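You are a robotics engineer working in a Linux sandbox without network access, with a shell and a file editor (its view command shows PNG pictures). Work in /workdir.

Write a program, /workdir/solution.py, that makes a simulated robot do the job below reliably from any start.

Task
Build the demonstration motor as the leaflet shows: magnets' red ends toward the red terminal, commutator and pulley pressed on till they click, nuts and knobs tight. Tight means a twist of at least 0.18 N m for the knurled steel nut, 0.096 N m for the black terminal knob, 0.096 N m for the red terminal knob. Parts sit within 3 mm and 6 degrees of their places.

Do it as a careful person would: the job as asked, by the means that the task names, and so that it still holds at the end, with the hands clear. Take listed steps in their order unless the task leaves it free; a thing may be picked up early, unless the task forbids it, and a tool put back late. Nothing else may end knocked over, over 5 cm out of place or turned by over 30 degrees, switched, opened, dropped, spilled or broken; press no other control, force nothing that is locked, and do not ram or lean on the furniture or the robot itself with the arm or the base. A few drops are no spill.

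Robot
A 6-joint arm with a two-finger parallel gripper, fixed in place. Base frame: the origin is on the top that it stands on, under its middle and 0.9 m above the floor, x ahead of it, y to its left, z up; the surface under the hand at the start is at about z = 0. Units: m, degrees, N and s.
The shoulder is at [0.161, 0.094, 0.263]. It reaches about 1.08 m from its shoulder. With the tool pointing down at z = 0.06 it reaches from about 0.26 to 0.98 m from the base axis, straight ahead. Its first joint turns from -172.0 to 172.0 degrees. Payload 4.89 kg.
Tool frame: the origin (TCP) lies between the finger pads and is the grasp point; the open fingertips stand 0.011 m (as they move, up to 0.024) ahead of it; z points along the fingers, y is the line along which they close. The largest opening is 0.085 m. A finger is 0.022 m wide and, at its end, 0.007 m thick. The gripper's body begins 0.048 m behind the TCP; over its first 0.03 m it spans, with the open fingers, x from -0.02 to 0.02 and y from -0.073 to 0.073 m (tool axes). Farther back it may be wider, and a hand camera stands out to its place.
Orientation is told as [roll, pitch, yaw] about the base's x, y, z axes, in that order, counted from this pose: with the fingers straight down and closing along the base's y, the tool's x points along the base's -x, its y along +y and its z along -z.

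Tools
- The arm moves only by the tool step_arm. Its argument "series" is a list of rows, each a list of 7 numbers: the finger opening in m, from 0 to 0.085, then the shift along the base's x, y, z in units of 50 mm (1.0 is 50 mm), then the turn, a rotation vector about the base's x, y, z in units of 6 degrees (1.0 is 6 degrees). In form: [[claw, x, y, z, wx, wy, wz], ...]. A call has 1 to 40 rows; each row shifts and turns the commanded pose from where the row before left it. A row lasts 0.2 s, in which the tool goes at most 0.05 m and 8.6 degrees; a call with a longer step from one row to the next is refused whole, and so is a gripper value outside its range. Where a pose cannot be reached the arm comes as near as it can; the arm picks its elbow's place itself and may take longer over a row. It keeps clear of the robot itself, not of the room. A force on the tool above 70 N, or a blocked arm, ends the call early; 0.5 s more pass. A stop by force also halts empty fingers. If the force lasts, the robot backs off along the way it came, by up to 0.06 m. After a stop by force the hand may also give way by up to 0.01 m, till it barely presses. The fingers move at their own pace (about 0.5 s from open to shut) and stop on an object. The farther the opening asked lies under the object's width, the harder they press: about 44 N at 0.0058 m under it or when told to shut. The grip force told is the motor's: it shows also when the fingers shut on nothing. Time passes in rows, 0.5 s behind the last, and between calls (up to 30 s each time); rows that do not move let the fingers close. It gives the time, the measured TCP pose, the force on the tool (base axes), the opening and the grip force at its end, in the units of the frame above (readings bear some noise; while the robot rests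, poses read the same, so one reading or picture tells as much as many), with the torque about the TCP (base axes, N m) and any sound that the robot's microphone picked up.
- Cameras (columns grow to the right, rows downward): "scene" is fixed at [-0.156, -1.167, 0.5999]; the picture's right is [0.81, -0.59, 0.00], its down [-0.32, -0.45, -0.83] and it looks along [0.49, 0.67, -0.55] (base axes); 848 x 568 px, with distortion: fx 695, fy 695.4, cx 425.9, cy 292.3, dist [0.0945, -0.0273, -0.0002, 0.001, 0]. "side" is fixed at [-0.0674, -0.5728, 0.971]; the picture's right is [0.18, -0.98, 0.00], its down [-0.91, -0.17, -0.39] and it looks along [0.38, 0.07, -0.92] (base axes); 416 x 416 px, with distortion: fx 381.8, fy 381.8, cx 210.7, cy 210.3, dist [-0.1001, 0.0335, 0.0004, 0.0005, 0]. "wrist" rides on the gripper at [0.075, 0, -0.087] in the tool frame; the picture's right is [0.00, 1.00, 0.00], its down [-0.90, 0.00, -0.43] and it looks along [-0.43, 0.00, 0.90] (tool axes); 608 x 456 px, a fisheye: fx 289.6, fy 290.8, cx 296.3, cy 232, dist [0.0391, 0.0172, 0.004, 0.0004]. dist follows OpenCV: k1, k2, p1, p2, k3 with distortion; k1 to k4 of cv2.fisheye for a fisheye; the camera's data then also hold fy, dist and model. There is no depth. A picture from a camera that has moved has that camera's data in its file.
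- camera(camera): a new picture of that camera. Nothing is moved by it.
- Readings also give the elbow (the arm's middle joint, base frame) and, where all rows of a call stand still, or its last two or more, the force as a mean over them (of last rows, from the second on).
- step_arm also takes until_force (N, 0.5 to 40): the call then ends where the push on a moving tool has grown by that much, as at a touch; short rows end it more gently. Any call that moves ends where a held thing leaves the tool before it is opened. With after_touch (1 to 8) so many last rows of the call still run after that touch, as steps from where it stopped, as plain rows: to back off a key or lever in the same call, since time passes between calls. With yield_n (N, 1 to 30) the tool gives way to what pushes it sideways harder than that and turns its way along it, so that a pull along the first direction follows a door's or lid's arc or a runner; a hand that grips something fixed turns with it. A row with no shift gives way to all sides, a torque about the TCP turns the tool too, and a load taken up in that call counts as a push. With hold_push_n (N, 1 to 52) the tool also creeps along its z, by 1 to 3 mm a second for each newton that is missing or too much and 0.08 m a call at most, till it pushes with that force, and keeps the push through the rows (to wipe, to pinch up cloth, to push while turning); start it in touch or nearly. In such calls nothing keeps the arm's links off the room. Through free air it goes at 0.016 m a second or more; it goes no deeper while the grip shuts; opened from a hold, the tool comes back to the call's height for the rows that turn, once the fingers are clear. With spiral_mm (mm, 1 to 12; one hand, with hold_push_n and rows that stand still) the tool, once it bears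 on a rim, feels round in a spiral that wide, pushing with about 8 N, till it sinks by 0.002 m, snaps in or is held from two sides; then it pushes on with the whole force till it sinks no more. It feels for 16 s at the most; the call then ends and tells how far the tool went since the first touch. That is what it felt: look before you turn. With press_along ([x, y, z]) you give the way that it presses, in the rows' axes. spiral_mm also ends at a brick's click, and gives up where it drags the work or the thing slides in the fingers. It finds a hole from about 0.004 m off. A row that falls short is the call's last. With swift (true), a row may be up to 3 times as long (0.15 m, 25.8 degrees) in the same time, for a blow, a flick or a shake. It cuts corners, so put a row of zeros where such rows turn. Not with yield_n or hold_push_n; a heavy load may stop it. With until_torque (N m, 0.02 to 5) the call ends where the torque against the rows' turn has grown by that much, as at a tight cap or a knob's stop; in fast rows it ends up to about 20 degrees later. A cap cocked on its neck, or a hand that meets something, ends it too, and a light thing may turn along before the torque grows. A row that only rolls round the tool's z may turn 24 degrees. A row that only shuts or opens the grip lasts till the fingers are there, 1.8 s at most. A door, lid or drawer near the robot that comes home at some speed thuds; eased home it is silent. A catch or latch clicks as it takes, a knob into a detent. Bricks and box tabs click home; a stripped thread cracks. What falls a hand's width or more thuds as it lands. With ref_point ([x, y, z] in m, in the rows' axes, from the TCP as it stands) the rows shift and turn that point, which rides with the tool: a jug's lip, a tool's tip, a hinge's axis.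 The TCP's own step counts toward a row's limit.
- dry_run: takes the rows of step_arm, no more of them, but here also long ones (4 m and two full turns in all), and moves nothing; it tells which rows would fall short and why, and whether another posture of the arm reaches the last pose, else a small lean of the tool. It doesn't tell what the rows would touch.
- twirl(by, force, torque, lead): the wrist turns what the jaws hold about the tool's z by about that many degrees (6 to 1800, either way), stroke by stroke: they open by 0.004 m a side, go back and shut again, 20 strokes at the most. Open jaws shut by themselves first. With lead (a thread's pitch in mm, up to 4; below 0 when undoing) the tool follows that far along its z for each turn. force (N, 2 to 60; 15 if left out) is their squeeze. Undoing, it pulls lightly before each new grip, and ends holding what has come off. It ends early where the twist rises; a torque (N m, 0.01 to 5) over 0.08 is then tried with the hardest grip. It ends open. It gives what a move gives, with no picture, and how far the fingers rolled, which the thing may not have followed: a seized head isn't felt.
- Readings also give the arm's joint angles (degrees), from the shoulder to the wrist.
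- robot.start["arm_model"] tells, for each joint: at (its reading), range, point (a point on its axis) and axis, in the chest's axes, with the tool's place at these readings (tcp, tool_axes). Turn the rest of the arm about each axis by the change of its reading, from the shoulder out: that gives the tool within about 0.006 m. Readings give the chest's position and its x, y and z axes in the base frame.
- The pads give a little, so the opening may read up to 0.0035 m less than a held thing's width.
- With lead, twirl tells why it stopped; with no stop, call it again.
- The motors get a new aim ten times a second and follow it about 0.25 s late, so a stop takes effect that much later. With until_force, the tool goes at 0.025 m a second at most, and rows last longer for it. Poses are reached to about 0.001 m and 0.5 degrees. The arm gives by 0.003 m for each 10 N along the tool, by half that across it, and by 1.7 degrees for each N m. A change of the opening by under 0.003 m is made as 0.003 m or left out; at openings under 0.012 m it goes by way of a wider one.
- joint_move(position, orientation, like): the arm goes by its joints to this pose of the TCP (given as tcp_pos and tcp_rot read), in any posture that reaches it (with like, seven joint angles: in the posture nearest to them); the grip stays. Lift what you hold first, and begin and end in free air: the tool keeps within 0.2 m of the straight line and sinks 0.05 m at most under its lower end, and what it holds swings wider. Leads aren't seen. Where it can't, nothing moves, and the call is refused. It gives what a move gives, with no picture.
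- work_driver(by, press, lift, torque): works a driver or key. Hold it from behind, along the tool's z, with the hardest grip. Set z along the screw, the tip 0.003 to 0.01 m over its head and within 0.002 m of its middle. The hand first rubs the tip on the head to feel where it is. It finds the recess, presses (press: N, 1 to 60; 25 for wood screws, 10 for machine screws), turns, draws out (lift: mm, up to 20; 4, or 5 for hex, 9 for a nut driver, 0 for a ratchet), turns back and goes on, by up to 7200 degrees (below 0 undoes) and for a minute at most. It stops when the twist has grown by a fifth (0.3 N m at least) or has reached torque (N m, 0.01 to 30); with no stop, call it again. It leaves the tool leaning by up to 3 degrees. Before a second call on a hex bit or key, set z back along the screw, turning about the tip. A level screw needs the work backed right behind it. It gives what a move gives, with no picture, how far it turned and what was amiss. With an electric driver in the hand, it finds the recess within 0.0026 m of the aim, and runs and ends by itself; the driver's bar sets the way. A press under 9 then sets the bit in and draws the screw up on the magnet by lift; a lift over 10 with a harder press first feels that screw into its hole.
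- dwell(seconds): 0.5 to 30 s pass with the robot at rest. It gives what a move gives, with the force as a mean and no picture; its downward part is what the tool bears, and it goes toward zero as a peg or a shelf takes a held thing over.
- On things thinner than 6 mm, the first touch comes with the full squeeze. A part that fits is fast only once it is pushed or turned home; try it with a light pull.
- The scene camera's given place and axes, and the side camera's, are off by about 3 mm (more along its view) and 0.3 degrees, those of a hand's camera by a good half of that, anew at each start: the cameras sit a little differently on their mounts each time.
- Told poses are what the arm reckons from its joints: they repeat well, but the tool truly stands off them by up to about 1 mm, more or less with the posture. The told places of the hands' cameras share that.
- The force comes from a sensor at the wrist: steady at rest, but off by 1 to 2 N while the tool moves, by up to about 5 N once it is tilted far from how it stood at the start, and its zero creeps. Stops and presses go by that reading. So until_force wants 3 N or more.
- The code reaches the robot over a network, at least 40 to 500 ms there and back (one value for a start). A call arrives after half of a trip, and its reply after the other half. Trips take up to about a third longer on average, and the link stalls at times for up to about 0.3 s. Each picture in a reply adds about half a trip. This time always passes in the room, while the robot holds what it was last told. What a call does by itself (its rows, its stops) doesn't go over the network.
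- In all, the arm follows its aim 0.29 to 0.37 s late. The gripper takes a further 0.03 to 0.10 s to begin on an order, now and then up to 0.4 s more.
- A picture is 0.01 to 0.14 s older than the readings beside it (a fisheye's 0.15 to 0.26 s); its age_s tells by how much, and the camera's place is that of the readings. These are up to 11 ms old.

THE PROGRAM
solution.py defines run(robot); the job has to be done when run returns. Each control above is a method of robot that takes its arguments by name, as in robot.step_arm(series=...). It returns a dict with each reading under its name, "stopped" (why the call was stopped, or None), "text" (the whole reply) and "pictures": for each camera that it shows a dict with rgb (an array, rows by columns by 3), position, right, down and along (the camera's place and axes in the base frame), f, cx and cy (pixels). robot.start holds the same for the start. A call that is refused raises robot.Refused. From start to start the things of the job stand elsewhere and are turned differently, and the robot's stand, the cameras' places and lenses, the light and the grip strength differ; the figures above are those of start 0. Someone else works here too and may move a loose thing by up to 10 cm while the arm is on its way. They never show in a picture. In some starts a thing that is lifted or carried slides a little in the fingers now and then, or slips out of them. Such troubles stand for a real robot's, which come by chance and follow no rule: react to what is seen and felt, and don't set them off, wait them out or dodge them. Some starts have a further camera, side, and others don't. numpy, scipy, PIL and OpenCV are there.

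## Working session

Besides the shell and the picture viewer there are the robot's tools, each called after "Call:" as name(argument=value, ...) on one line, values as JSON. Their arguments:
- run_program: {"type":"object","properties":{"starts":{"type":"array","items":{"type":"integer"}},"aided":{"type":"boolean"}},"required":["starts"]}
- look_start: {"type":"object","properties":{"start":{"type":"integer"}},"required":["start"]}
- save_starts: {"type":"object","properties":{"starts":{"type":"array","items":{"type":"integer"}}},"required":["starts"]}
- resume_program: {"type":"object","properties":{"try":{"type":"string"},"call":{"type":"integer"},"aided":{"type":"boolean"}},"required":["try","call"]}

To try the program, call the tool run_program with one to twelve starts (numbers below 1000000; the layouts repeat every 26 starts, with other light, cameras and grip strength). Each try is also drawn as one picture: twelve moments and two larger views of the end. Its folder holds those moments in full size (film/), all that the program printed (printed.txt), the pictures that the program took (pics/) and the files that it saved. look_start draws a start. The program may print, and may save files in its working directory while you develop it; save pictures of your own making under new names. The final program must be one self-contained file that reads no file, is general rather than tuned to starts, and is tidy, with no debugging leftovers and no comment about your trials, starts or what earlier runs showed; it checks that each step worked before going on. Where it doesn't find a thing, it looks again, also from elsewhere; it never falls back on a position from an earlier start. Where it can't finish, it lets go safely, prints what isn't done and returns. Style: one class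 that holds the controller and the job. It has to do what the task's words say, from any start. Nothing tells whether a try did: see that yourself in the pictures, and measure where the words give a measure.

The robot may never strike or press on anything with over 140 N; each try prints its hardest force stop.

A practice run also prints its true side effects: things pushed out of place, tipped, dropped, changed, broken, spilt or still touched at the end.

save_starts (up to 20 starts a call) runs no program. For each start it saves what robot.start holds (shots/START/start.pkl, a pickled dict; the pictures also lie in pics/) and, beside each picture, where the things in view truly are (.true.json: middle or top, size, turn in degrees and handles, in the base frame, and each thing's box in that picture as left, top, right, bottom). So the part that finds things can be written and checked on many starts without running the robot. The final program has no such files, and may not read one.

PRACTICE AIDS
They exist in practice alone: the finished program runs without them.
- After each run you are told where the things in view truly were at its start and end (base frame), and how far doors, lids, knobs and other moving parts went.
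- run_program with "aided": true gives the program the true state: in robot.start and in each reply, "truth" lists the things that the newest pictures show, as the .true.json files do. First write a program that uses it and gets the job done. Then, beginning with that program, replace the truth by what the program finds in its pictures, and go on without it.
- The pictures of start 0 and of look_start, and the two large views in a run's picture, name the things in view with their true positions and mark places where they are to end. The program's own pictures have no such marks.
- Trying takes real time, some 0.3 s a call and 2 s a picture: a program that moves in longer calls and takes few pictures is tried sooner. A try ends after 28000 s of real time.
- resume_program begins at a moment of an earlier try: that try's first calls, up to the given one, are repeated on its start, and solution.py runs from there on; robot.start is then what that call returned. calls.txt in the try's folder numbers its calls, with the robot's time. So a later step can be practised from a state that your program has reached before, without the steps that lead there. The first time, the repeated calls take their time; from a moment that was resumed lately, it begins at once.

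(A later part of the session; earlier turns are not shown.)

```bash
cd /workdir/dev; cat hdr.py p1_geom.py p2_models.py
```

```text
from collections import namedtuple
from functools import cached_property, lru_cache
from itertools import product

import cv2
import numpy as np
from scipy.spatial import ConvexHull
from scipy.spatial.transform import Rotation

MM = 0.001
UP = np.array([0.0, 0.0, 1.0])


# ---------------------------------------------------------------- poses

def frame(place=(0, 0, 0), turn=(0, 0, 0)):
    """4 x 4 pose from a place and a rotation vector in degrees."""
    pose = np.eye(4)
    pose[:3, :3] = cv2.Rodrigues(np.radians(np.asarray(turn, float)))[0]
    pose[:3, 3] = place
    return pose


def flat(x=0.0, y=0.0, z=0.0, yaw=0.0):
    return frame((x, y, z), (0, 0, yaw))


def inverse(pose):
    return np.linalg.inv(pose)


def apply(pose, points):
    return np.asarray(points, float) @ pose[:3, :3].T + pose[:3, 3]


def shifted(pose, by):
    moved = pose.copy()
    moved[..., :3, 3] += by
    return moved


def turned(pose, turn, about):
    """The pose turned by a rotation vector (degrees) about a point."""
    return frame(about, turn) @ frame(-np.asarray(about, float)) @ pose


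def tipped(axis):
    """The least turn that brings z onto this axis."""
    return frame(turn=unit(np.cross(UP, axis) + [1e-9, 0, 0]) * np.degrees(np.arccos(np.clip(axis[2], -1, 1))))


def turn_between(a, b):
    return Rotation.from_matrix(b[:3, :3] @ a[:3, :3].T).as_rotvec(degrees=True)


def yaw_of(pose):
    return np.degrees(np.arctan2(pose[1, 0], pose[0, 0]))


def tilt_of(pose):
    return np.degrees(np.arccos(np.clip(pose[2, 2], -1, 1)))


def wrapped(angle):
    return (angle + 180) % 360 - 180


def dot(a, b):
    return np.einsum("...i,...i", a, b)


def norm(v):
    return np.sqrt(dot(v, v))


def unit(v):
    return v / (norm(v)[..., None] + 1e-15)


def sphere(count):
    """Directions spread evenly over the sphere."""
    k = np.arange(count) + 0.5
    z = 1 - 2 * k / count
    a = k * np.pi * (3 - np.sqrt(5))
    return np.c_[np.sqrt(1 - z * z) * np.cos(a), np.sqrt(1 - z * z) * np.sin(a), z]


# ---------------------------------------------------------------- shapes (drawn in mm)

Prism = namedtuple("Prism", "outline low high paint cap pose")


def prism(outline, low, high, paint, cap=None, at=(0, 0, 0), turn=(0, 0, 0)):
    return Prism(np.asarray(outline, float) * MM, low * MM, high * MM, paint, paint if cap is None else cap,
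                 frame(np.asarray(at) * MM, turn))


def rod(diameter, low, high, paint, sides=24, **where):
    a = np.arange(sides) * 2 * np.pi / sides
    return prism(np.c_[np.cos(a), np.sin(a)] * diameter / 2, low, high, paint, **where)


def block(length, width, low, high, paint, **where):
    corners = np.array([[1, 1], [-1, 1], [-1, -1], [1, -1]]) * [length / 2, width / 2]
    return prism(corners, low, high, paint, **where)


def spot(diameter, height, paint, facing=1, **where):
    """A round mark on a face that looks up (or down)."""
    low, high = sorted((height - 0.5 * facing, height + 0.1 * facing))
    return rod(diameter, low, high, paint, sides=16, **where)


def fence(length, width, wall, low, high, paint, at=(0, 0, 0), yaw=0.0):
    """Four walls round a pocket of this inner size."""
    place = flat(*at, yaw)
    walls = []
    for side in (1, -1):
        walls.append(block(wall, width + 2 * wall, low, high, paint, turn=(0, 0, yaw),
                           at=apply(place, (side * (length + wall) / 2, 0, 0))))
        walls.append(block(length + wall, wall, low, high - 0.05, paint, turn=(0, 0, yaw),
                           at=apply(place, (0, side * (width + wall) / 2, 0))))
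    return walls


class Solid:
    """Convex pieces, each given by its bounding planes."""

    def __init__(self, hulls):
        self.hulls = hulls
        self.planes = np.vstack(hulls)
        self.first_plane = np.cumsum([0] + [len(hull) for hull in hulls[:-1]])

    def piece_distances(self, points):
        return np.maximum.reduceat(points @ self.planes[:, :3].T + self.planes[:, 3], self.first_plane, axis=1)

    def distance(self, points):
        """Lower bound of each point's distance from the body; negative inside."""
        return self.piece_distances(points).min(1)

    def hides(self, points, eye, owner=None):
        """Which of the points the body hides from the eye; a point's own piece doesn't count."""
        if not len(points):
            return np.zeros(0, bool)
        height = points @ self.planes[:, :3].T + self.planes[:, 3] + 0.3 * MM
        climb = (eye - points) @ self.planes[:, :3].T
        crossing = -height / np.where(np.abs(climb) < 1e-9, 1e-9, climb)
        falling = climb <= -1e-9
        enter = np.maximum.reduceat(np.where(falling, crossing, 0.0), self.first_plane, axis=1)
        leave = np.minimum.reduceat(np.where(falling, 1.0, crossing), self.first_plane, axis=1)
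        through = np.maximum(enter, 0) < np.minimum(leave, 1)
        if owner is not None:
            through[np.arange(len(points)), owner] = False
        return through.any(1)


class Shape(Solid):
    """A rigid body made of prisms, with samples of its edges and of its painted faces."""

    def __init__(self, prisms, step=1.5):
        super().__init__([self.bounding_planes(p) for p in prisms])
        self.prisms = prisms
        self.corners = [apply(p.pose, [(*xy, z) for xy in p.outline for z in (p.low, p.high)]) for p in prisms]
        self.centres = np.array([corners.mean(0) for corners in self.corners])
        self.radii = np.array([norm(corners - corners.mean(0)).max() for corners in self.corners])
        self.edges = self.outer([self.edge_samples(p, step * MM) for p in prisms])
        self.faces = self.outer([self.face_samples(p, step * MM) for p in prisms])
        self.few_edges, self.few_faces = self.some(self.edges, 150), self.some(self.faces, 200)
        self.points = np.vstack(self.corners)
        self.probes = np.vstack([self.points, self.few_faces["point"]])
        self.low, self.high = self.points.min(0), self.points.max(0)
        self.middle = (self.low + self.high) / 2
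        self.radius = norm(self.points - self.middle).max()

    @staticmethod
    def bounding_planes(p):
        hull = ConvexHull(p.outline).equations
        normals = np.vstack([np.c_[hull[:, :2], np.zeros(len(hull))], UP, -UP]) @ p.pose[:3, :3].T
        return np.c_[normals, np.r_[hull[:, 2], -p.high, p.low] - normals @ p.pose[:3, 3]]

    @staticmethod
    def spread(length, step):
        count = max(1, int(round(length / step)))
        return (np.arange(count) + 0.5) / count

    @classmethod
    def edge_samples(cls, p, step):
        corners = np.c_[p.outline, np.zeros(len(p.outline))]
        sides = np.roll(corners, -1, 0) - corners
        outward = unit(np.cross(sides, UP))
        rows = []
        for i, (corner, side) in enumerate(zip(corners, sides)):
            for start, run, left, right in ((corner + p.high * UP, side, outward[i], UP),
                                            (corner + p.low * UP, side, outward[i], -UP),
                                            (corner + p.low * UP, (p.high - p.low) * UP, outward[i - 1], outward[i])):
                t = cls.spread(norm(run), step)
                rows += [np.r_[start + k * run, run / len(t), left, right] for k in t]
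        rows = np.array(rows)
        turn = p.pose[:3, :3].T
        return dict(point=apply(p.pose, rows[:, :3]), run=rows[:, 3:6] @ turn,
                    left=rows[:, 6:9] @ turn, right=rows[:, 9:] @ turn)

    @classmethod
    def face_samples(cls, p, step):
        corners = np.c_[p.outline, np.zeros(len(p.outline))]
        points, areas, paints = [], [], []
        heights = p.low + (p.high - p.low) * cls.spread(p.high - p.low, step)
        for corner, side in zip(corners, np.roll(corners, -1, 0) - corners):
            t = cls.spread(norm(side), step)
            points += [corner + k * side + z * UP for k in t for z in heights]
            count = len(t) * len(heights)
            areas += [np.cross(side, UP) * (p.high - p.low) / count] * count
            paints += [p.paint] * count
        low, size = p.outline.min(0), np.ptp(p.outline, axis=0)
        contour = (p.outline / MM).astype(np.float32)
        grid = [low + size * (a, b) for a in cls.spread(size[0], step) for b in cls.spread(size[1], step)]
        grid = [g for g in grid if cv2.pointPolygonTest(contour, tuple(g / MM), False) > 0]
        for z, facing in ((p.high, 1), (p.low, -1)):
            points += [np.r_[g, z] for g in grid]
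            areas += [facing * UP * cv2.contourArea(contour) * MM * MM / len(grid)] * len(grid)
            paints += [p.cap] * len(grid)
        return dict(point=apply(p.pose, points), area=np.array(areas) @ p.pose[:3, :3].T, paint=np.array(paints))

    def outer(self, samples):
        """Joins the prisms' samples and drops those that lie inside another prism."""
        owner = np.concatenate([np.full(len(s["point"]), i) for i, s in enumerate(samples)])
        joined = {key: np.concatenate([s[key] for s in samples]) for key in samples[0]}
        depth = self.piece_distances(joined["point"])
        depth[np.arange(len(owner)), owner] = 1
        keep = depth.min(1) > -0.02 * MM
        return {key: value[keep] for key, value in dict(joined, owner=owner).items()}

    @staticmethod
    def some(samples, count):
        picked = np.random.default_rng(0).permutation(len(samples["point"]))[:count]
        return {key: value[picked] for key, value in samples.items()}

    def drawn_edges(self, eye):
        """Indices of the edge samples that show as an outline or a crease from the eye."""
        e = self.edges
        sight = eye - e["point"]
        left, right = dot(sight, e["left"]) > 0, dot(sight, e["right"]) > 0
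        sharp = dot(e["left"], e["right"]) < 0.85
        drawn = np.flatnonzero((left != right) | (sharp & left & right))
        return drawn[~self.hides(e["point"][drawn], eye, e["owner"][drawn])]

    def shown_faces(self, eye):
        """Indices of the face samples that show from the eye."""
        f = self.faces
        facing = np.flatnonzero(dot(eye - f["point"], f["area"]) > 0)
        return facing[~self.hides(f["point"][facing], eye, f["owner"][facing])]


# ---------------------------------------------------------------- the kit and the bench (mm)

TABLE, WOOD, PAPER, GREEN, BRASS, YELLOW, COPPER, RED, BLUE, IRON, STEEL, WHITE, CREAM, DARK, ANY = range(15)

PLATE = 20.0
BRUSH_ANGLE = 50.0
BRUSH_PLACES = [side * 58 * np.array([np.cos(np.radians(BRUSH_ANGLE)), np.sin(np.radians(BRUSH_ANGLE))])
                for side in (1, -1)]


def base_prisms():
    """The base: x runs toward the red terminal, y away from the terminals."""
    prisms = [block(229, 135, 5, PLATE, GREEN), rod(26.2, PLATE - 1, PLATE + 6.2, GREEN), spot(20.8, PLATE + 6.2, GREEN)]
    for side, brush_place in zip((1, -1), BRUSH_PLACES):
        prisms += fence(17.6, 39.4, 2.2, PLATE - 1, PLATE + 6.2, GREEN, at=(side * 29, 0, 0))
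        prisms += fence(56.6, 25.5, 2.2, PLATE - 1, PLATE + 22.2, GREEN, at=(side * 74, 0, 0))
        prisms += fence(19.4, 19.4, 2.2, PLATE - 1, PLATE + 10.2, GREEN, at=(*brush_place, 0), yaw=BRUSH_ANGLE)
        prisms += [block(57.7, 26.7, PLATE - 1, PLATE + 18, GREEN, at=(side * 74, 0, 0)),
                   rod(5.6, PLATE - 1, PLATE + 101.5, STEEL, sides=12, at=(0, side * 52, 0)),
                   rod(13.4, PLATE - 1, PLATE + 7.8, BRASS, at=(side * 96, -48, 0)),
                   rod(4, PLATE, PLATE + 19.7, BRASS, sides=12, at=(side * 96, -48, 0)),
                   block(14, 14, PLATE - 1, PLATE + 0.1, RED if side > 0 else DARK, at=(side * 76, -54, 0))]
    return prisms


def shoe_prisms():
    hollow = [(-8 + 4 * (1 - (y / 13) ** 2), y) for y in np.linspace(13, -13, 7)]
    return [prism([(8, -18), (8, 18), (-8, 18)] + hollow + [(-8, -18)], 0, 46, IRON)]


ALONG_X, ALONG_Y, ALONG_Z = np.eye(3)
HALF_TURNS = {"x": (180, 0, 0), "y": (0, 180, 0), "z": (0, 0, 180)}


class Kind:
    """A sort of thing. Its frame has the origin in the middle of its underside and z up as it is meant to stand.

    paints: those that give it away in a picture.
    same: the half turns that leave it looking the same; "round" for any turn about z.
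    pinches: (width, point between the fingers, line along which they close; None for any line round z).
    """

    def __init__(self, name, prisms, paints, same=(), pinches=(), count=1, step=1.5):
        self.name, self.paints, self.count = name, paints, count
        self.shape = Shape(prisms, step)
        self.pinches = [(width * MM, np.array(point) * MM, line) for width, point, line in pinches]
        self.round = "round" in same
        half_turns = {axis: turned(np.eye(4), turn, self.shape.middle) for axis, turn in HALF_TURNS.items()}
        self.flips = [np.eye(4)] + [half_turns[axis] for axis in same if axis in half_turns]
        self.lookalikes = [np.eye(4)]
        for flip in half_turns.values():
            if all(self.angle_between(flip, other) > 90 for other in self.lookalikes):
                self.lookalikes.append(flip)
        faces = self.shape.faces
        painted = np.isin(faces["paint"], paints)
        self.heart = np.average(faces["point"][painted], 0, norm(faces["area"][painted]))
        self.girth = np.median(faces["point"][painted].std(0))

    @cached_property
    def weight(self):
        """Its centre of mass."""
        volumes = [cv2.contourArea((p.outline / MM).astype(np.float32)) * (p.high - p.low) for p in self.shape.prisms]
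        return np.average(self.shape.centres, 0, volumes)

    def grounded(self, pose):
        return shifted(pose, -UP * apply(pose, self.shape.points)[:, 2].min())

    def leanings(self, rest, angle):
        """The poses, tipped by this angle from a rest, from which it sinks back into that rest."""
        paths = [[self.grounded(frame(turn=axis * angle * share) @ rest) for share in (1.25, 1, 0.6, 0.3, 0)]
                 for axis in (ALONG_X, -ALONG_X, ALONG_Y, -ALONG_Y)]
        return [path[1] for path in paths if (np.diff([apply(pose, self.weight)[2] for pose in path]) < 0).all()]

    @cached_property
    def rests(self):
        """The poses in which it can lie on a level top, each with its middle over the origin; upright first."""
        weight, faces = self.weight, ConvexHull(self.shape.points).equations
        feet = weight - (faces[:, :3] @ weight + faces[:, 3])[:, None] * faces[:, :3]
        stable = faces[(feet @ faces[:, :3].T + faces[:, 3]).max(1) < 0.005 * MM]
        ups = [UP]
        for up in -stable[np.argsort(stable[:, 2]), :3]:
            up = np.array([norm(up[:2]), 0, up[2]]) if self.round else up
            alike = [flip[:3, :3] @ up for flip in self.flips]
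            if all(abs(a[2] - b[2]) > 0.1 if self.round else a @ b < 0.97 for a in alike for b in ups):
                ups.append(up)
        return [self.grounded(inverse(tipped(up)) @ frame(-self.shape.middle)) for up in ups]

    def tilt(self, pose):
        return min(tilt_of(pose @ flip) for flip in self.flips)

    def angle_between(self, a, b):
        """The least turn, in degrees, that makes the thing at one pose look as at the other."""
        turns = [a[:3, :3].T @ b[:3, :3] @ flip[:3, :3] for flip in self.flips]
        return np.degrees(np.arccos(np.clip(max(t[2, 2] if self.round else (t.trace() - 1) / 2 for t in turns), -1, 1)))


def knob_kind(name, paint):
    return Kind(name, [rod(20, 0, 17, paint), spot(6, 0, DARK, facing=-1)], [paint], ["round"],
                [(20, (0, 0, 11), None), (17, (0, 0, 8.5), ALONG_Z)])


BASE = Kind("base", base_prisms(), [GREEN], step=3)
LEAFLET = Kind("leaflet", [block(424, 3, 0, 297, PAPER, at=(0, 1.5, 0), turn=(-29, 0, 0))], [PAPER], count=2, step=8)
PLAIN_TRAY = Kind("tray", [block(131, 279, 0, 9, WOOD), rod(16, 8, 25, WOOD, at=(36, 106, 0)),
                           spot(8, 25, DARK, at=(36, 106, 0))], [WOOD], step=4)
FITTED_TRAY = Kind("tray with holders",
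                   [block(131, 279, 0, 9, WOOD), rod(20, 8, 17, WOOD, at=(-37.6, -55, 0)), spot(13, 17, DARK, at=(-37.6, -55, 0))]
                   + [wall for y in (7.5, 62.5) for wall in fence(19, 19, 2, 8, 19, WOOD, at=(-37.8, y, 0))]
                   + [block(32, 8, 8, 18, WOOD, at=(38, y, 0)) for y in (-28, 28)]
                   + [rod(5, 8, 29, WOOD, sides=12, at=(x, 115.5, 0)) for x in (-33, 33)], [WOOD], step=4)
RACK = Kind("rack", [block(96, 248, 0, 18, WOOD)]
            + [block(36 if x * y > 1000 else 18, 36, 17, 42, ANY, at=(x, y, 0)) for x in (-25, 25) for y in (-93, -31, 31, 93)],
            [WOOD], step=4)
PEDESTAL = Kind("pedestal", [block(290, 365, 0, 104, DARK, at=(25, -38, 0))], [DARK], step=30)

CUP = Kind("bearing cup", [rod(17.7, 0, 20, BRASS), spot(8, 20, BRASS)], [BRASS], ["round"],
           [(17.7, (0, 0, 14), None), (20, (0, 0, 10), ALONG_Z)])
SHOE = Kind("pole shoe", shoe_prisms(), [IRON], ["x"],
            [(36, (0, 0, z), ALONG_Y) for z in (34, 23, 12)] + [(16, (0, 0, z), ALONG_X) for z in (34, 12)]
            + [(46, (0, 0, 23), ALONG_Z)], count=2)
MAGNET = Kind("bar magnet", [block(27.5, 21.8, 0, 16, paint, at=(x, 0, 0)) for x, paint in ((13.75, RED), (-13.75, BLUE))],
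              [RED, BLUE], ["x"],
              [(22, (x, 0, 11), ALONG_Y) for x in (0, -12, 12)] + [(55, (0, 0, 8), ALONG_X), (16, (0, 0, 8), ALONG_Z)], count=2)
ROTOR = Kind("rotor", [rod(6, 0, 118, STEEL, sides=12), rod(40.4, 24.5, 40, COPPER), rod(32.2, 20.5, 44.5, COPPER),
                       rod(12, 40, 47.5, WHITE)], [COPPER], ["round"],
             [(6, (0, 0, z), None) for z in (104, 80, 60)] + [(40.4, (0, 0, 32), None)])
COMMUTATOR = Kind("commutator", [rod(22, 0, 16, COPPER), spot(18.6, 16, WHITE), spot(8.6, 16.1, DARK), spot(8, 0, DARK, facing=-1)],
                  [COPPER, WHITE], ["round"], [(21.6, (0, 0, 10), None), (16, (0, 0, 8), ALONG_Z)])
BRUSH = Kind("brush holder", [block(16, 16, 0, 67, DARK), block(38.8, 5.8, 57, 62, BRASS, at=(-19.4, 0, 0)),
                              block(8, 5, 57, 62, IRON, at=(-42, 0, 0)), rod(7, 66, 69, BRASS, sides=12)], [DARK], [],
             [(16, (0, 0, z), ALONG_Y) for z in (56, 36)] + [(16, (0, 0, 30), ALONG_X)], count=2)
PILLAR = Kind("pillar", [rod(16.1, 0, 78, CREAM), spot(7.5, 78, DARK), spot(7.5, 0, DARK, facing=-1)], [CREAM], ["round", "x"],
              [(15.7, (0, 0, z), None) for z in (66, 39, 12)], count=2)
BRIDGE = Kind("bridge", [block(24, 128, 0, 8, ANY, cap=STEEL)]
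              + [spot(size, z, DARK, facing=1 if z else -1, at=(0, y, 0))
                 for size, y in ((12.5, 0), (7, 52), (7, -52)) for z in (8, 0)], [STEEL], ["x", "y", "z"],
              [(24, (0, y, 5), ALONG_X) for y in (0, -20, 20)] + [(8, (0, 20, 4), ALONG_Z)])
BUSH = Kind("flanged bush", [rod(19.8, 7, 18, BRASS), rod(12, 0, 7.5, BRASS), spot(7.6, 18, BRASS), spot(6.5, 0, BRASS, facing=-1)],
            [BRASS], ["round"], [(19.7, (0, 0, 14), None), (18, (0, 0, 9), ALONG_Z)])
NUT = Kind("knurled nut", [rod(26, 4, 13.5, ANY, cap=STEEL), rod(14, 0, 4.5, ANY, cap=STEEL), spot(7.2, 13.5, DARK),
                           spot(7.2, 0, DARK, facing=-1)],
           [STEEL, IRON], ["round"], [(25.3, (0, 0, 9), None), (13.5, (0, 0, 6.7), ALONG_Z)], count=2)
PULLEY = Kind("pulley", [rod(35.2, 16.6, 20, YELLOW), rod(35.2, 10.2, 13.6, YELLOW), rod(33, 11, 19, DARK), rod(17.5, 0, 11, DARK)],
              [YELLOW], ["round"], [(35.5, (0, 0, 15), None), (20, (0, 0, 10), ALONG_Z)])
RED_KNOB = knob_kind("red knob", RED)
BLACK_KNOB = knob_kind("black knob", DARK)
PARTS = [BRIDGE, MAGNET, ROTOR, BRUSH, PILLAR, SHOE, PULLEY, NUT, COMMUTATOR, RED_KNOB, BLACK_KNOB, BUSH, CUP]


class Thing:
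    """A thing of some kind, or a bare shape, at a pose in the robot's frame."""

    def __init__(self, what, pose):
        self.kind, self.shape = (what, what.shape) if isinstance(what, Kind) else (None, what)
        self.pose, self.doubtful = pose, False

    @property
    def middle(self):
        return apply(self.pose, self.shape.middle)

    def depth_of(self, points):
        """How far inside the thing each point lies; negative outside."""
        return -self.shape.distance(apply(inverse(self.pose), points))


# ---------------------------------------------------------------- the hand

HAND_DOWN = np.diag([-1.0, 1.0, -1.0, 1.0])
CAMERA = frame((0.0751, 0, -0.0868), (0, -25.48, 0)) @ flat(yaw=90)
FULLY_OPEN = 0.085


def tip_reach(opening):
    """How far the fingertips stand ahead of the TCP at this opening."""
    return np.sqrt(0.0571 ** 2 - (opening / 2 - 0.0049) ** 2) - 0.0325


@lru_cache(maxsize=None)
def hand_shape(opening_mm, whole=True):
    """The fingers in the tool frame; if whole, with the camera and the last link of the arm."""
    inner, tip = opening_mm / 2, tip_reach(opening_mm * MM) / MM
    wide, back = 60 + 0.12 * opening_mm, -66 - 0.15 * opening_mm
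    finger = [([(inner, tip), (inner, tip - 38), (inner + 7, tip - 38), (inner + 7, tip)], 11),
              ([(inner + 6, tip - 4), (inner + 6, tip - 44), (inner + 13.5, tip - 44), (inner + 13.5, tip - 4)], 9),
              ([(inner + 2, tip - 36), (inner + 2, tip - 50), (inner + 32, tip - 50), (inner + 32, tip - 42),
                (inner + 13.5, tip - 35)], 14),
              ([(inner + 2, tip - 40), (5, -80), (20, -86), (inner + 14, tip - 40)], 20),
              ([(inner + 20, tip - 45), (25, -90), (wide, back - 18), (wide + 2, back), (inner + 33, tip - 45)], 14)]
    prisms = [prism((np.array(outline) * [side, 1])[::side], -half, half, DARK, turn=[120 / 3 ** 0.5] * 3)
              for outline, half in finger for side in (1, -1)]
    prisms.append(block(40, 50, -80, -50, DARK))
    if whole:
        prisms += [rod(77, -160, -80, DARK), rod(88, -295, -159, DARK), block(21, 34, -118, -82, DARK, at=(-45.5, 0, 0)),
                   block(36, 32, -114, -78, DARK, at=(79, 0, 0)), block(30, 20, -128, -98, DARK, at=(50, 0, 0))]
    return Shape(prisms, step=5)
```

```bash
cd /workdir/dev; cat p5_job.py | head -420
```

```text
# ---------------------------------------------------------------- the leaflet's steps

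class Step:
    """One part going to its place, in the base's frame (mm).

    at: where its underside is when it is let go. rims: the heights at which it would be caught if it missed.
    on_shaft, pressed: it is threaded on the rotor's shaft, pushed till it clicks. swing: it goes in tipped back by this
    angle and is then stood up. tight: the height to which it is then screwed down, and the twist (N m) that it needs.
    """

    def __init__(self, name, kind, at, rims, yaw=0, on_shaft=False, pressed=False, swing=0, tight=None):
        self.name, self.kind, self.on_shaft, self.pressed, self.swing = name, kind, on_shaft, pressed, swing
        self.pose = flat(*np.multiply(at, MM), yaw)
        self.rim = (rims[0] - at[2]) * MM
        self.slack = min(2.5, (rims[-1] - at[2]) / 2) * MM
        self.thread, self.twist = ((at[2] - tight[0]) * MM, tight[1]) if tight else (0, 0)
        self.part, self.spun = None, 0


def leaflet_steps():
    return [Step("bearing cup", CUP, (0, 0, 20), [26.2]),
            Step("first pole shoe", SHOE, (29, 0, 20), [26.2]),
            Step("second pole shoe", SHOE, (-29, 0, 20), [26.2], yaw=180),
            Step("first magnet", MAGNET, (74, 0, 38), [42.2]),
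            Step("second magnet", MAGNET, (-74, 0, 38), [42.2]),
            Step("rotor", ROTOR, (0, 0, 24), [40]),
            Step("commutator", COMMUTATOR, (0, 0, 72), [142], on_shaft=True, pressed=True),
            Step("first brush holder", BRUSH, (*BRUSH_PLACES[0], 20), [30.2], yaw=BRUSH_ANGLE, swing=4),
            Step("second brush holder", BRUSH, (*BRUSH_PLACES[1], 20), [30.2], yaw=BRUSH_ANGLE + 180, swing=4),
            Step("first pillar", PILLAR, (0, 52, 20), [121.5]),
            Step("second pillar", PILLAR, (0, -52, 20), [121.5]),
            Step("bridge", BRIDGE, (0, 0, 98), [142, 121.5], on_shaft=True),
            Step("flanged bush", BUSH, (0, 0, 99), [142, 106], on_shaft=True),
            Step("first nut", NUT, (0, 52, 110.5), [121.5], tight=(106, 0.18)),
            Step("second nut", NUT, (0, -52, 110.5), [121.5], tight=(106, 0.18)),
            Step("pulley", PULLEY, (0, 0, 132), [142], on_shaft=True, pressed=True),
            Step("red knob", RED_KNOB, (96, -48, 34.2), [39.7], tight=(28, 0.096)),
            Step("black knob", BLACK_KNOB, (-96, -48, 34.2), [39.7], tight=(28, 0.096))]


Plan = namedtuple("Plan", "cost part width grasp hold gap goal")


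class Setback(Exception):
    """Something went otherwise than planned, and the step has to be taken up again."""


# ---------------------------------------------------------------- the controller and the job

class MotorBuilder:
    ATTEMPTS = 12
    GAZE = np.array([-0.2, 0.0, 0.98])
    BACK_OFF = frame((0, 0, -0.035))
    HOVER, CLEARANCE = 0.012, 0.02
    GIVE = 0.0003
    TURNS, FIRMLY = 6, 1.7
    PICK_GAPS, DROP_GAPS = (12 * MM, 7 * MM, 4 * MM), (8 * MM, 4 * MM)
    UNSEEN = Shape([block(2400, 1400, 0, 120, ANY), block(2400, 500, 0, 280, ANY, at=(0, 430, 0))], step=200)
    SURVEY = np.array([(-0.25, -0.17, 0), (-0.05, -0.19, 0), (0.15, -0.19, 0), (0.33, -0.08, 0), (0.3, 0.2, 0),
                       (0.11, 0.14, 0), (-0.09, 0.14, 0), (-0.28, 0.24, 0), (-0.25, 0.03, 0)])
    SLIDES = np.array([frame((x * MM, 0, z * MM), (0, turn, 0)) for x in np.arange(-7, 7.1, 0.5)
                       for z in np.arange(-2, 10.1, 0.5) for turn in (-8, -4, 0, 4, 8)])
    SWIVELS = np.array([frame((x * MM, 0, z * MM), (0, turn, 0)) for x in range(-8, 9, 2) for z in range(-8, 9, 2)
                        for turn in range(-70, 71, 10)])

    def __init__(self, robot):
        self.robot, self.reading, self.opening = robot, robot.start, FULLY_OPEN
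        self.steps, self.bench = leaflet_steps(), Bench()
        self.mount, self.bias, self.table = np.zeros(6), np.zeros(3), TABLE_COLOUR
        self.held = self.hold = self.outline = self.width = None
        self.free_force, self.clicked = np.zeros(3), False
        self.lost, self.failed = [], []

    def say(self, text):
        print(f"{self.reading['time']:5.0f} s  {text}")

    # ------------------------------------------------------------ the job

    def build(self):
        todo = list(self.steps)
        try:
            self.persist(self.take_stock)
            while todo:
                self.persist(self.carry_out, todo[0])
                self.say(f"{todo.pop(0).name}: done")
            todo = self.out_of_place()
        except Setback as setback:
            self.say(f"giving up: {setback}")
        self.withdraw()
        self.say("not done: " + ", ".join(step.name for step in todo) if todo else "the motor is built")

    def persist(self, action, *arguments):
        for _ in range(self.ATTEMPTS):
            try:
                return action(*arguments)
            except Setback as setback:
                self.say(setback)
        raise Setback("too many setbacks")

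    def carry_out(self, step):
        if step.part is None:
            self.bring(step)
        if step.twist:
            self.screw_down(step)

    def bring(self, step):
        if self.held:
            self.set_down()
        for fussy in (step.kind.shape.high[2] < 0.05, False, False, False, False):
            parts = self.candidates(step.kind)
            seated = [part for part in parts if self.sits(part, step) and not step.pressed]
            if seated:
                self.bench.loose.remove(seated[0])
                return self.record(step)
            plan = self.direct_plan(parts, step)
            staging = (not plan or fussy and plan.cost > 11) and self.staging_plan(parts)
            if not staging:
                break
            self.say(f"moving the {step.kind.name} to where it can be taken better")
            self.pick(staging)
            self.set_down()
        if staging or not plan:
            for part in parts:
                part.doubtful = True
            raise Setback(f"no way found to take the {step.kind.name} to its place")
        self.pick(plan)
        gap = self.insert(step, inverse(self.bench.base.pose) @ plan.goal)
        self.record(step)
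        self.release(gap)
        if step.pressed:
            self.press_on(step)
        elif not self.stands(step.part):
            self.take_back(step)
            raise Setback(f"the {step.name} isn't in its place")

    def record(self, step):
        step.part, step.spun = Thing(step.kind, self.bench.base.pose @ step.pose), 0
        self.bench.built.append(step.part)

    def take_back(self, step):
        self.bench.built.remove(step.part)
        self.lost.append(step.part.middle)
        step.part = None

    def sits(self, part, step):
        place = Thing(step.kind, self.bench.base.pose @ step.pose)
        return norm(part.middle - place.middle) < 2.5 * MM and step.kind.angle_between(part.pose, place.pose) < 5

    def out_of_place(self):
        """Looks the motor over and returns the steps whose parts aren't seen where they belong."""
        views = self.look_round(self.bench.base.middle, 0.09, 0.24)
        self.locate_base(views)
        return [step for step in self.steps if not self.bench.confirms(step.part, views)]

    def withdraw(self):
        for action in (self.set_down, self.stand_clear):
            try:
                action()
            except Setback as setback:
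                self.say(setback)

    def stand_clear(self):
        self.travel(self.viewpoint(self.tool[:3, 3] * [1, 1, 0], 0.36), self.opening)

    # ------------------------------------------------------------ looking

    def look(self):
        """A picture of the hand's camera. The tool's readings are brought into line with the camera's place."""
        view = View(self.robot.camera(camera="wrist")["pictures"]["wrist"], self.reading["width"])
        view.mount(self.mount)
        view.balance(self.table)
        self.bias += (view.tool - self.tool)[:3, 3]
        return view

    def viewpoint(self, point, distance, roll=0):
        """A free pose from which the hand's camera looks down on a point, as nearly as asked."""
        leans = [np.eye(4)] + [flat(yaw=way) @ frame(turn=(lean, 0, 0)) for lean in (12, 24, 36, 48) for way in range(0, 360, 45)]
        tools = np.array([lean @ flat(yaw=yaw) @ HAND_DOWN for lean in leans for yaw in range(0, 360, 15)] * 6)
        farther = np.repeat([0, -0.04, 0.03, 0.06, 0.1, 0.15], len(tools) // 6)
        tools[:, :3, 3] = point - dot(tools[:, :3, :3], (CAMERA[:3, 3] + (distance + farther[:, None]) * self.GAZE)[:, None])
        posture, terrain = Posture(tools), self.overview()
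        cost = lean_of(tools) / 15 + np.abs(farther) / 0.03 + np.abs(posture.roll - roll) / 40 + self.mistrust(tools)
        order = np.argsort(cost)
        for tool in tools[order[((posture.leeway > 0.02) & terrain.clears(posture))[order]]]:
            if terrain.headroom(tool[None], self.probes(FULLY_OPEN), 0.02)[0] > self.CLEARANCE:
                return tool
        return None

    def look_at(self, points, distance, rolls=(0,)):
        """Pictures of those of the points that the camera can be brought over."""
        views = []
        for point, roll in product(points, rolls):
            tool = self.viewpoint(point, distance, roll)
            if tool is not None:
                self.travel(tool, FULLY_OPEN)
                views.append(self.look())
        return views

    def look_round(self, point, radius, distance):
        first = np.random.default_rng(round(self.reading["time"])).uniform(0, 90)
        return self.look_at([point + apply(flat(yaw=first + yaw), (radius, 0, 0)) for yaw in range(0, 360, 90)], distance)

    def take_stock(self):
        """Finds the base, how the hand's camera sits, the furniture and the parts."""
        bench = self.bench = Bench()
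        views = self.find_base()
        views += self.look_at([bench.base.middle], 0.25, rolls=(80, 0, -80))
        pose = fit_edges([Sighting(bench.base, view) for view in views], bench.base.pose, (4, 4, 0, 0, 0, 2),
                         (6, 4, 3, 2, 2, 1.5), mount=self.mount)
        bench.move_base(pose)
        bench.fixtures.pop()
        bench.find_fixtures(views)
        self.survey(views)

    def find_base(self):
        """Finds the base from high up and returns the pictures that show it. The rest of the bench counts as filled."""
        rough = [View(picture, self.reading["width"] if name == "wrist" else None)
                 for name, picture in self.robot.start["pictures"].items()]
        for view in rough:
            view.balance(table_colour([view], np.zeros(3), 1.0))
        for bearing in (0, -60, 60):
            for guess in Sweep(rough, np.eye(4), (-1.1, -1.1), (1.1, 1.1), 6 * MM, [0.02]).footprints(BASE, True, 2):
                guess = guess @ flat(yaw=180 * (inverse(guess)[1, 3] > 0))
                self.bench.fixtures.append(Thing(self.UNSEEN, guess))
                views = self.look_at(apply(guess, [(x, 0, 0) for x in (-0.35, 0, 0.3)]), 0.43)
                unseen = self.bench.fixtures.pop()
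                self.table = table_colour(views, guess[:3, 3], 0.4) if views else TABLE_COLOUR
                for view in views:
                    view.balance(self.table)
                self.bench.base = self.bench.find_base(views, guess)
                if self.bench.base:
                    self.bench.fixtures.append(unseen)
                    return views
            rough += self.look_at([apply(flat(yaw=bearing), (0.6, 0, 0))], 0.5)
        raise Setback("the base wasn't found")

    def survey(self, views=(), offset=(0, 0, 0)):
        views = [*views, *self.look_at(apply(self.bench.base.pose, self.SURVEY + offset), 0.27)]
        self.bench.review(views)
        self.bench.find_parts(views, self.bench.LOW, self.bench.HIGH, np.arange(0.008, 0.05, 0.009))

    def search(self, point, reach, distance):
        """Looks round a point, brings what is known there up to date and returns the parts newly found."""
        level = min(point[2], self.overview(unseen=False).under(point, 0.02))
        views = self.look_round(np.r_[point[:2], level], distance / 3, distance)
        self.locate_base(views)
        self.bench.follow_trays(views)
        self.bench.review(views)
        known = len(self.bench.loose)
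        centre = apply(inverse(self.bench.base.pose), point)[:2]
        top = Terrain(self.bench.built, point, reach, 4 * MM).heights.max()
        self.bench.find_parts(views, centre - reach, centre + reach, np.arange(0.008, max(top + 0.02, 0.05), 0.009))
        return self.bench.loose[known:]

    def candidates(self, kind):
        """The loose parts of a kind, once whatever was lost from sight has been looked for."""
        while self.lost:
            self.search(self.lost.pop(), 0.15, 0.23)
        for offset in ((0, 0, 0), (0.06, 0.05, 0), (-0.06, -0.05, 0)):
            for part in [part for part in self.bench.loose if part.kind is kind and part.doubtful]:
                if part in self.bench.loose:
                    self.inspect(part)
            parts = [part for part in self.bench.loose if part.kind is kind]
            if parts:
                return parts
            self.survey(offset=offset)
        raise Setback(f"no {kind.name} was found")

    def inspect(self, part):
        """Finds a part anew from close by."""
        self.bench.loose.remove(part)
        found = self.search(part.middle, 0.03, 0.16)
        for thing in found:
            thing.doubtful = False
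        if not found:
            self.search(part.middle, 0.15, 0.23)

    def locate_base(self, views):
        """Follows the base, and the rotor on it. Returns whether the base was seen."""
        base = self.bench.base
        others = self.bench.things(but=base) + [self.held] * bool(self.held)
        sightings = [Sighting(base, view, others) for view in views if norm((view.eye - base.middle)[:2]) < 0.2]
        pose = fit_edges(sightings, shifted(base.pose, -UP * base.pose[2, 3]), (2, 2, 0.5, 0, 0, 1), (5, 3, 2, 1.5))
        if likeness(sightings, pose)[0] < 0.3:
            return False
        self.bench.move_base(pose)
        return True

    def locate_rotor(self, views):
        """Till the bush holds it, the rotor leans as it likes. Returns where its top is."""
        parts = {part.kind: part for part in self.bench.built}
        rotor, upright = parts[ROTOR], self.bench.base.pose @ next(step.pose for step in self.steps if step.kind is ROTOR)
        others = self.bench.things(but=rotor) + [self.held] * bool(self.held)
        sightings = [Sighting(rotor, view, others) for view in views]
        most = 1 if BUSH in parts else 3 if BRIDGE in parts else 7
        poses = np.array([upright @ frame(turn=(x, y, 0)) for x, y in product(np.arange(-most, most + 0.1, 1 / 3), repeat=2)])
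        starts = poses[np.argsort(-sum(sighting.scan(upright, poses) for sighting in sightings))[:4]]
        fits = [fit_edges(sightings, start, (0.5, 0.5, 0.3, 1, 1, 0), (3, 2, 1.5), hinge=np.zeros(3)) for start in starts]
        rotor.pose = max(fits, key=lambda pose: support(sightings, pose))
        if COMMUTATOR in parts:
            parts[COMMUTATOR].pose = rotor.pose @ flat(z=(parts[COMMUTATOR].pose - rotor.pose)[2, 3])
        return apply(rotor.pose, UP * ROTOR.shape.high[2])

    def stands(self, part):
        """Whether a part that has just been let go is seen to be in its place."""
        views = [self.look()]
        for roll in (-60, 60, None):
            self.locate_base(views)
            if part.kind in (ROTOR, COMMUTATOR):
                self.locate_rotor(views)
            if self.bench.confirms(part, views):
                return True
            views += self.look_at([part.middle], 0.17, [roll]) if roll else []
        return False

    def follow(self, view):
        """Finds how the held part has slid in the fingers."""
        part, tool = self.held, view.tool
        part.pose = tool @ inverse(self.hold)
        sighting = Sighting(Thing(self.outline, part.pose), view, self.bench.things(), held=True)
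        slid = tool @ self.SLIDES @ inverse(tool) @ part.pose
        starts = [part.pose, *slid[np.argsort(-sighting.scan(part.pose, slid))[:6]]]
        fits = [fit_edges([sighting], start, (2, 0.5, 2, 0.5, 2, 0.5), (2.5, 2, 1.5, 1), tool[:3, :3]) for start in starts]
        pose = fits[np.argmax([sighting.snugness(fit) + 0.08 * (fit is fits[0]) for fit in fits])]
        if norm(apply(pose, part.shape.points) - apply(part.pose, part.shape.points)).max() > 1.4 * MM:
            part.pose, self.hold = pose, inverse(pose) @ tool
        if sighting.snugness(pose) < 0.35:
            self.find_swivel(view)

    def find_swivel(self, view):
        """Looks for the held part in all the ways that it can have turned between the pads."""
        part, tool = self.held, view.tool
        sighting = Sighting(part, view, self.bench.things(), held=True)
        tips = frame(UP * tip_reach(self.width))
        poses = tool @ tips @ self.SWIVELS @ inverse(tool @ tips) @ part.pose
        starts = [part.pose, *poses[np.argsort(-rough_scores(part.shape, poses, [view]))[:8]]]
        fits = [fit_edges([sighting], start, (2, 0.5, 2, 1, 5, 1), (6, 4, 3, 2, 1.5), tool[:3, :3]) for start in starts]
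        best = np.argmax([merit([sighting], fit) + 0.25 * (fit is fits[0]) for fit in fits])
        if best:
            part.pose = fits[best]
            self.hold, self.outline = inverse(part.pose) @ tool, Outline(sighting, part.pose)

    # ------------------------------------------------------------ planning

    def mistrust(self, tools):
        """A fine for poses like those that have led to nothing."""
        return sum((4.0 * (norm(tools[:, :3, 3] - tool[:3, 3]) < 0.07) * (dot(tools[:, :3, :3], tool[:3, :3]).sum(1) > 2.9)
                    for tool in self.failed), np.zeros(len(tools)))

    def rate(self, part, poses, holds, widths, gaps, most_lean):
        """For a part at each pose and each hold on it: what it costs to have the hand there, and how far it can open."""
        terrain, overview = Terrain(self.bench.things(but=part), poses[0][:3, 3]), self.overview(but=part)
        costs, openings = np.full((len(poses), len(holds)), np.inf), np.zeros((len(poses), len(holds)))
        for pose, cost, opening in zip(poses, costs, openings):
            tools, itself = pose @ holds, Terrain([Thing(part.kind, pose)], pose[:3, 3], 0.14)
            backed, posture = tools @ self.BACK_OFF, Posture(tools)
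            leeway = np.minimum(posture.leeway, Posture(shifted(backed, UP * 0.03)).leeway)
            able = (lean_of(tools) < most_lean) & (leeway > 0.002) & overview.clears(posture)
            for width, (rank, gap) in product(np.unique(widths), enumerate(gaps)):
                some = np.flatnonzero(able & (widths == width) & (cost > 1.5 * rank ** 2))
                room = terrain.room(tools[some], (width, width + gap))
                some, room = some[room > 0], room[room > 0]
                room = np.minimum(room, terrain.room(backed[some], [width + gap])) * itself.room(backed[some], [width + gap], 1)
                fine = np.array([np.inf, 4, 1.5, 0])[room] + 1.5 * rank ** 2
                better = fine < cost[some]
                cost[some[better]], opening[some[better]] = fine[better], gap
            cost += 0.08 * lean_of(tools) + 80 * (0.03 - leeway).clip(0) + 0.004 * np.abs(posture.roll) + self.mistrust(tools)
        return costs, openings

    def plan(self, part, choices, pick_lean, drop_lean, most):
        """The best way to take a part so that it can be let go at a goal of the first list that allows it, or None."""
        grasps = grasps_of(part.kind)
        (picks,), (gaps,) = self.rate(part, [part.pose], grasps.tool, grasps.width, self.PICK_GAPS, pick_lean)
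        picks += grasps.cost
        order = np.argsort(picks)
        families, firsts = np.unique(grasps.family[order], return_index=True)
        taken = order[firsts][np.searchsorted(families, grasps.family)]
        some = np.flatnonzero(np.isfinite(picks[taken]) & (grasps.skew == 0))
        for goals in choices if len(some) else ():
            drops = self.rate(part, goals, grasps.tool[some], grasps.width[some], self.DROP_GAPS, drop_lean)[0]
            totals = drops + picks[taken[some]]
            goal, drop = np.unravel_index(totals.argmin(), totals.shape)
            pick = taken[some[drop]]
            hold = grasps.tool[grasps.family[pick] if grasps.skew[pick] else pick]
            if totals[goal, drop] < most:
                return Plan(totals[goal, drop], part, grasps.width[pick], grasps.tool[pick], hold, gaps[pick],
                            goals[goal] @ grasps.tool[some[drop]] @ inverse(hold))
        return None

    def direct_plan(self, parts, step):
        """The best way to take one of these parts straight to its place, or None."""
        goals = [self.bench.base.pose @ step.pose @ flip for flip in step.kind.flips]
        drop_lean = 10 if step.pressed else 60 if step.kind is ROTOR else 25
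        parts = [part for part in parts if part.kind.tilt(part.pose) < 5 or part.kind is ROTOR]
        for pick_lean, most in ((16, 7), (70, 18)):
            plans = [plan for part in parts if (plan := self.plan(part, [goals], pick_lean, drop_lean, most))]
            if plans:
                return min(plans, key=lambda plan: plan.cost)
        return None

    def clear_spot(self, part):
        """A place on the bench with room round it, easy to reach."""
        spots = apply(self.bench.base.pose, np.mgrid[-0.26:0.36:0.02, -0.27:-0.1:0.02, 0:1].reshape(3, -1).T) * [1, 1, 0]
        terrain = self.overview(but=part, unseen=False)
        room = sum(terrain.under(spots, margin) == 0 for margin in (0.03, 0.05, 0.07, 0.09, 0.12))
        leeway = Posture(np.array([frame(spot, (0, 0, polar(frame(spot))[0])) @ HAND_DOWN for spot in spots])).leeway
        return spots[np.argmax(room + 30 * leeway.clip(max=0.12) - norm(spots - part.middle))]

    def resting_places(self, part):
        """Lists of poses on the clear bench: in each rest or tipped so as to sink into it, the most upright first.
        A part that lies is best stood up later if its top points at the robot."""
        kind, spot = part.kind, self.clear_spot(part)
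        for rest, angle in product(sorted(kind.rests, key=kind.tilt), (0, 14, 28, 55)):
            poses = [flat(*spot, yaw) @ pose @ flip for pose in (kind.leanings(rest, angle) if angle else [rest])
                     for flip in kind.flips for yaw in range(0, 360, 360 if kind.round and abs(pose[2, 2]) > 0.99 else 30)]
            yield from filter(None, ([pose for pose in poses if pose[:3, 2] @ unit(spot) < -0.7], poses))

    def staging_plan(self, parts):
```

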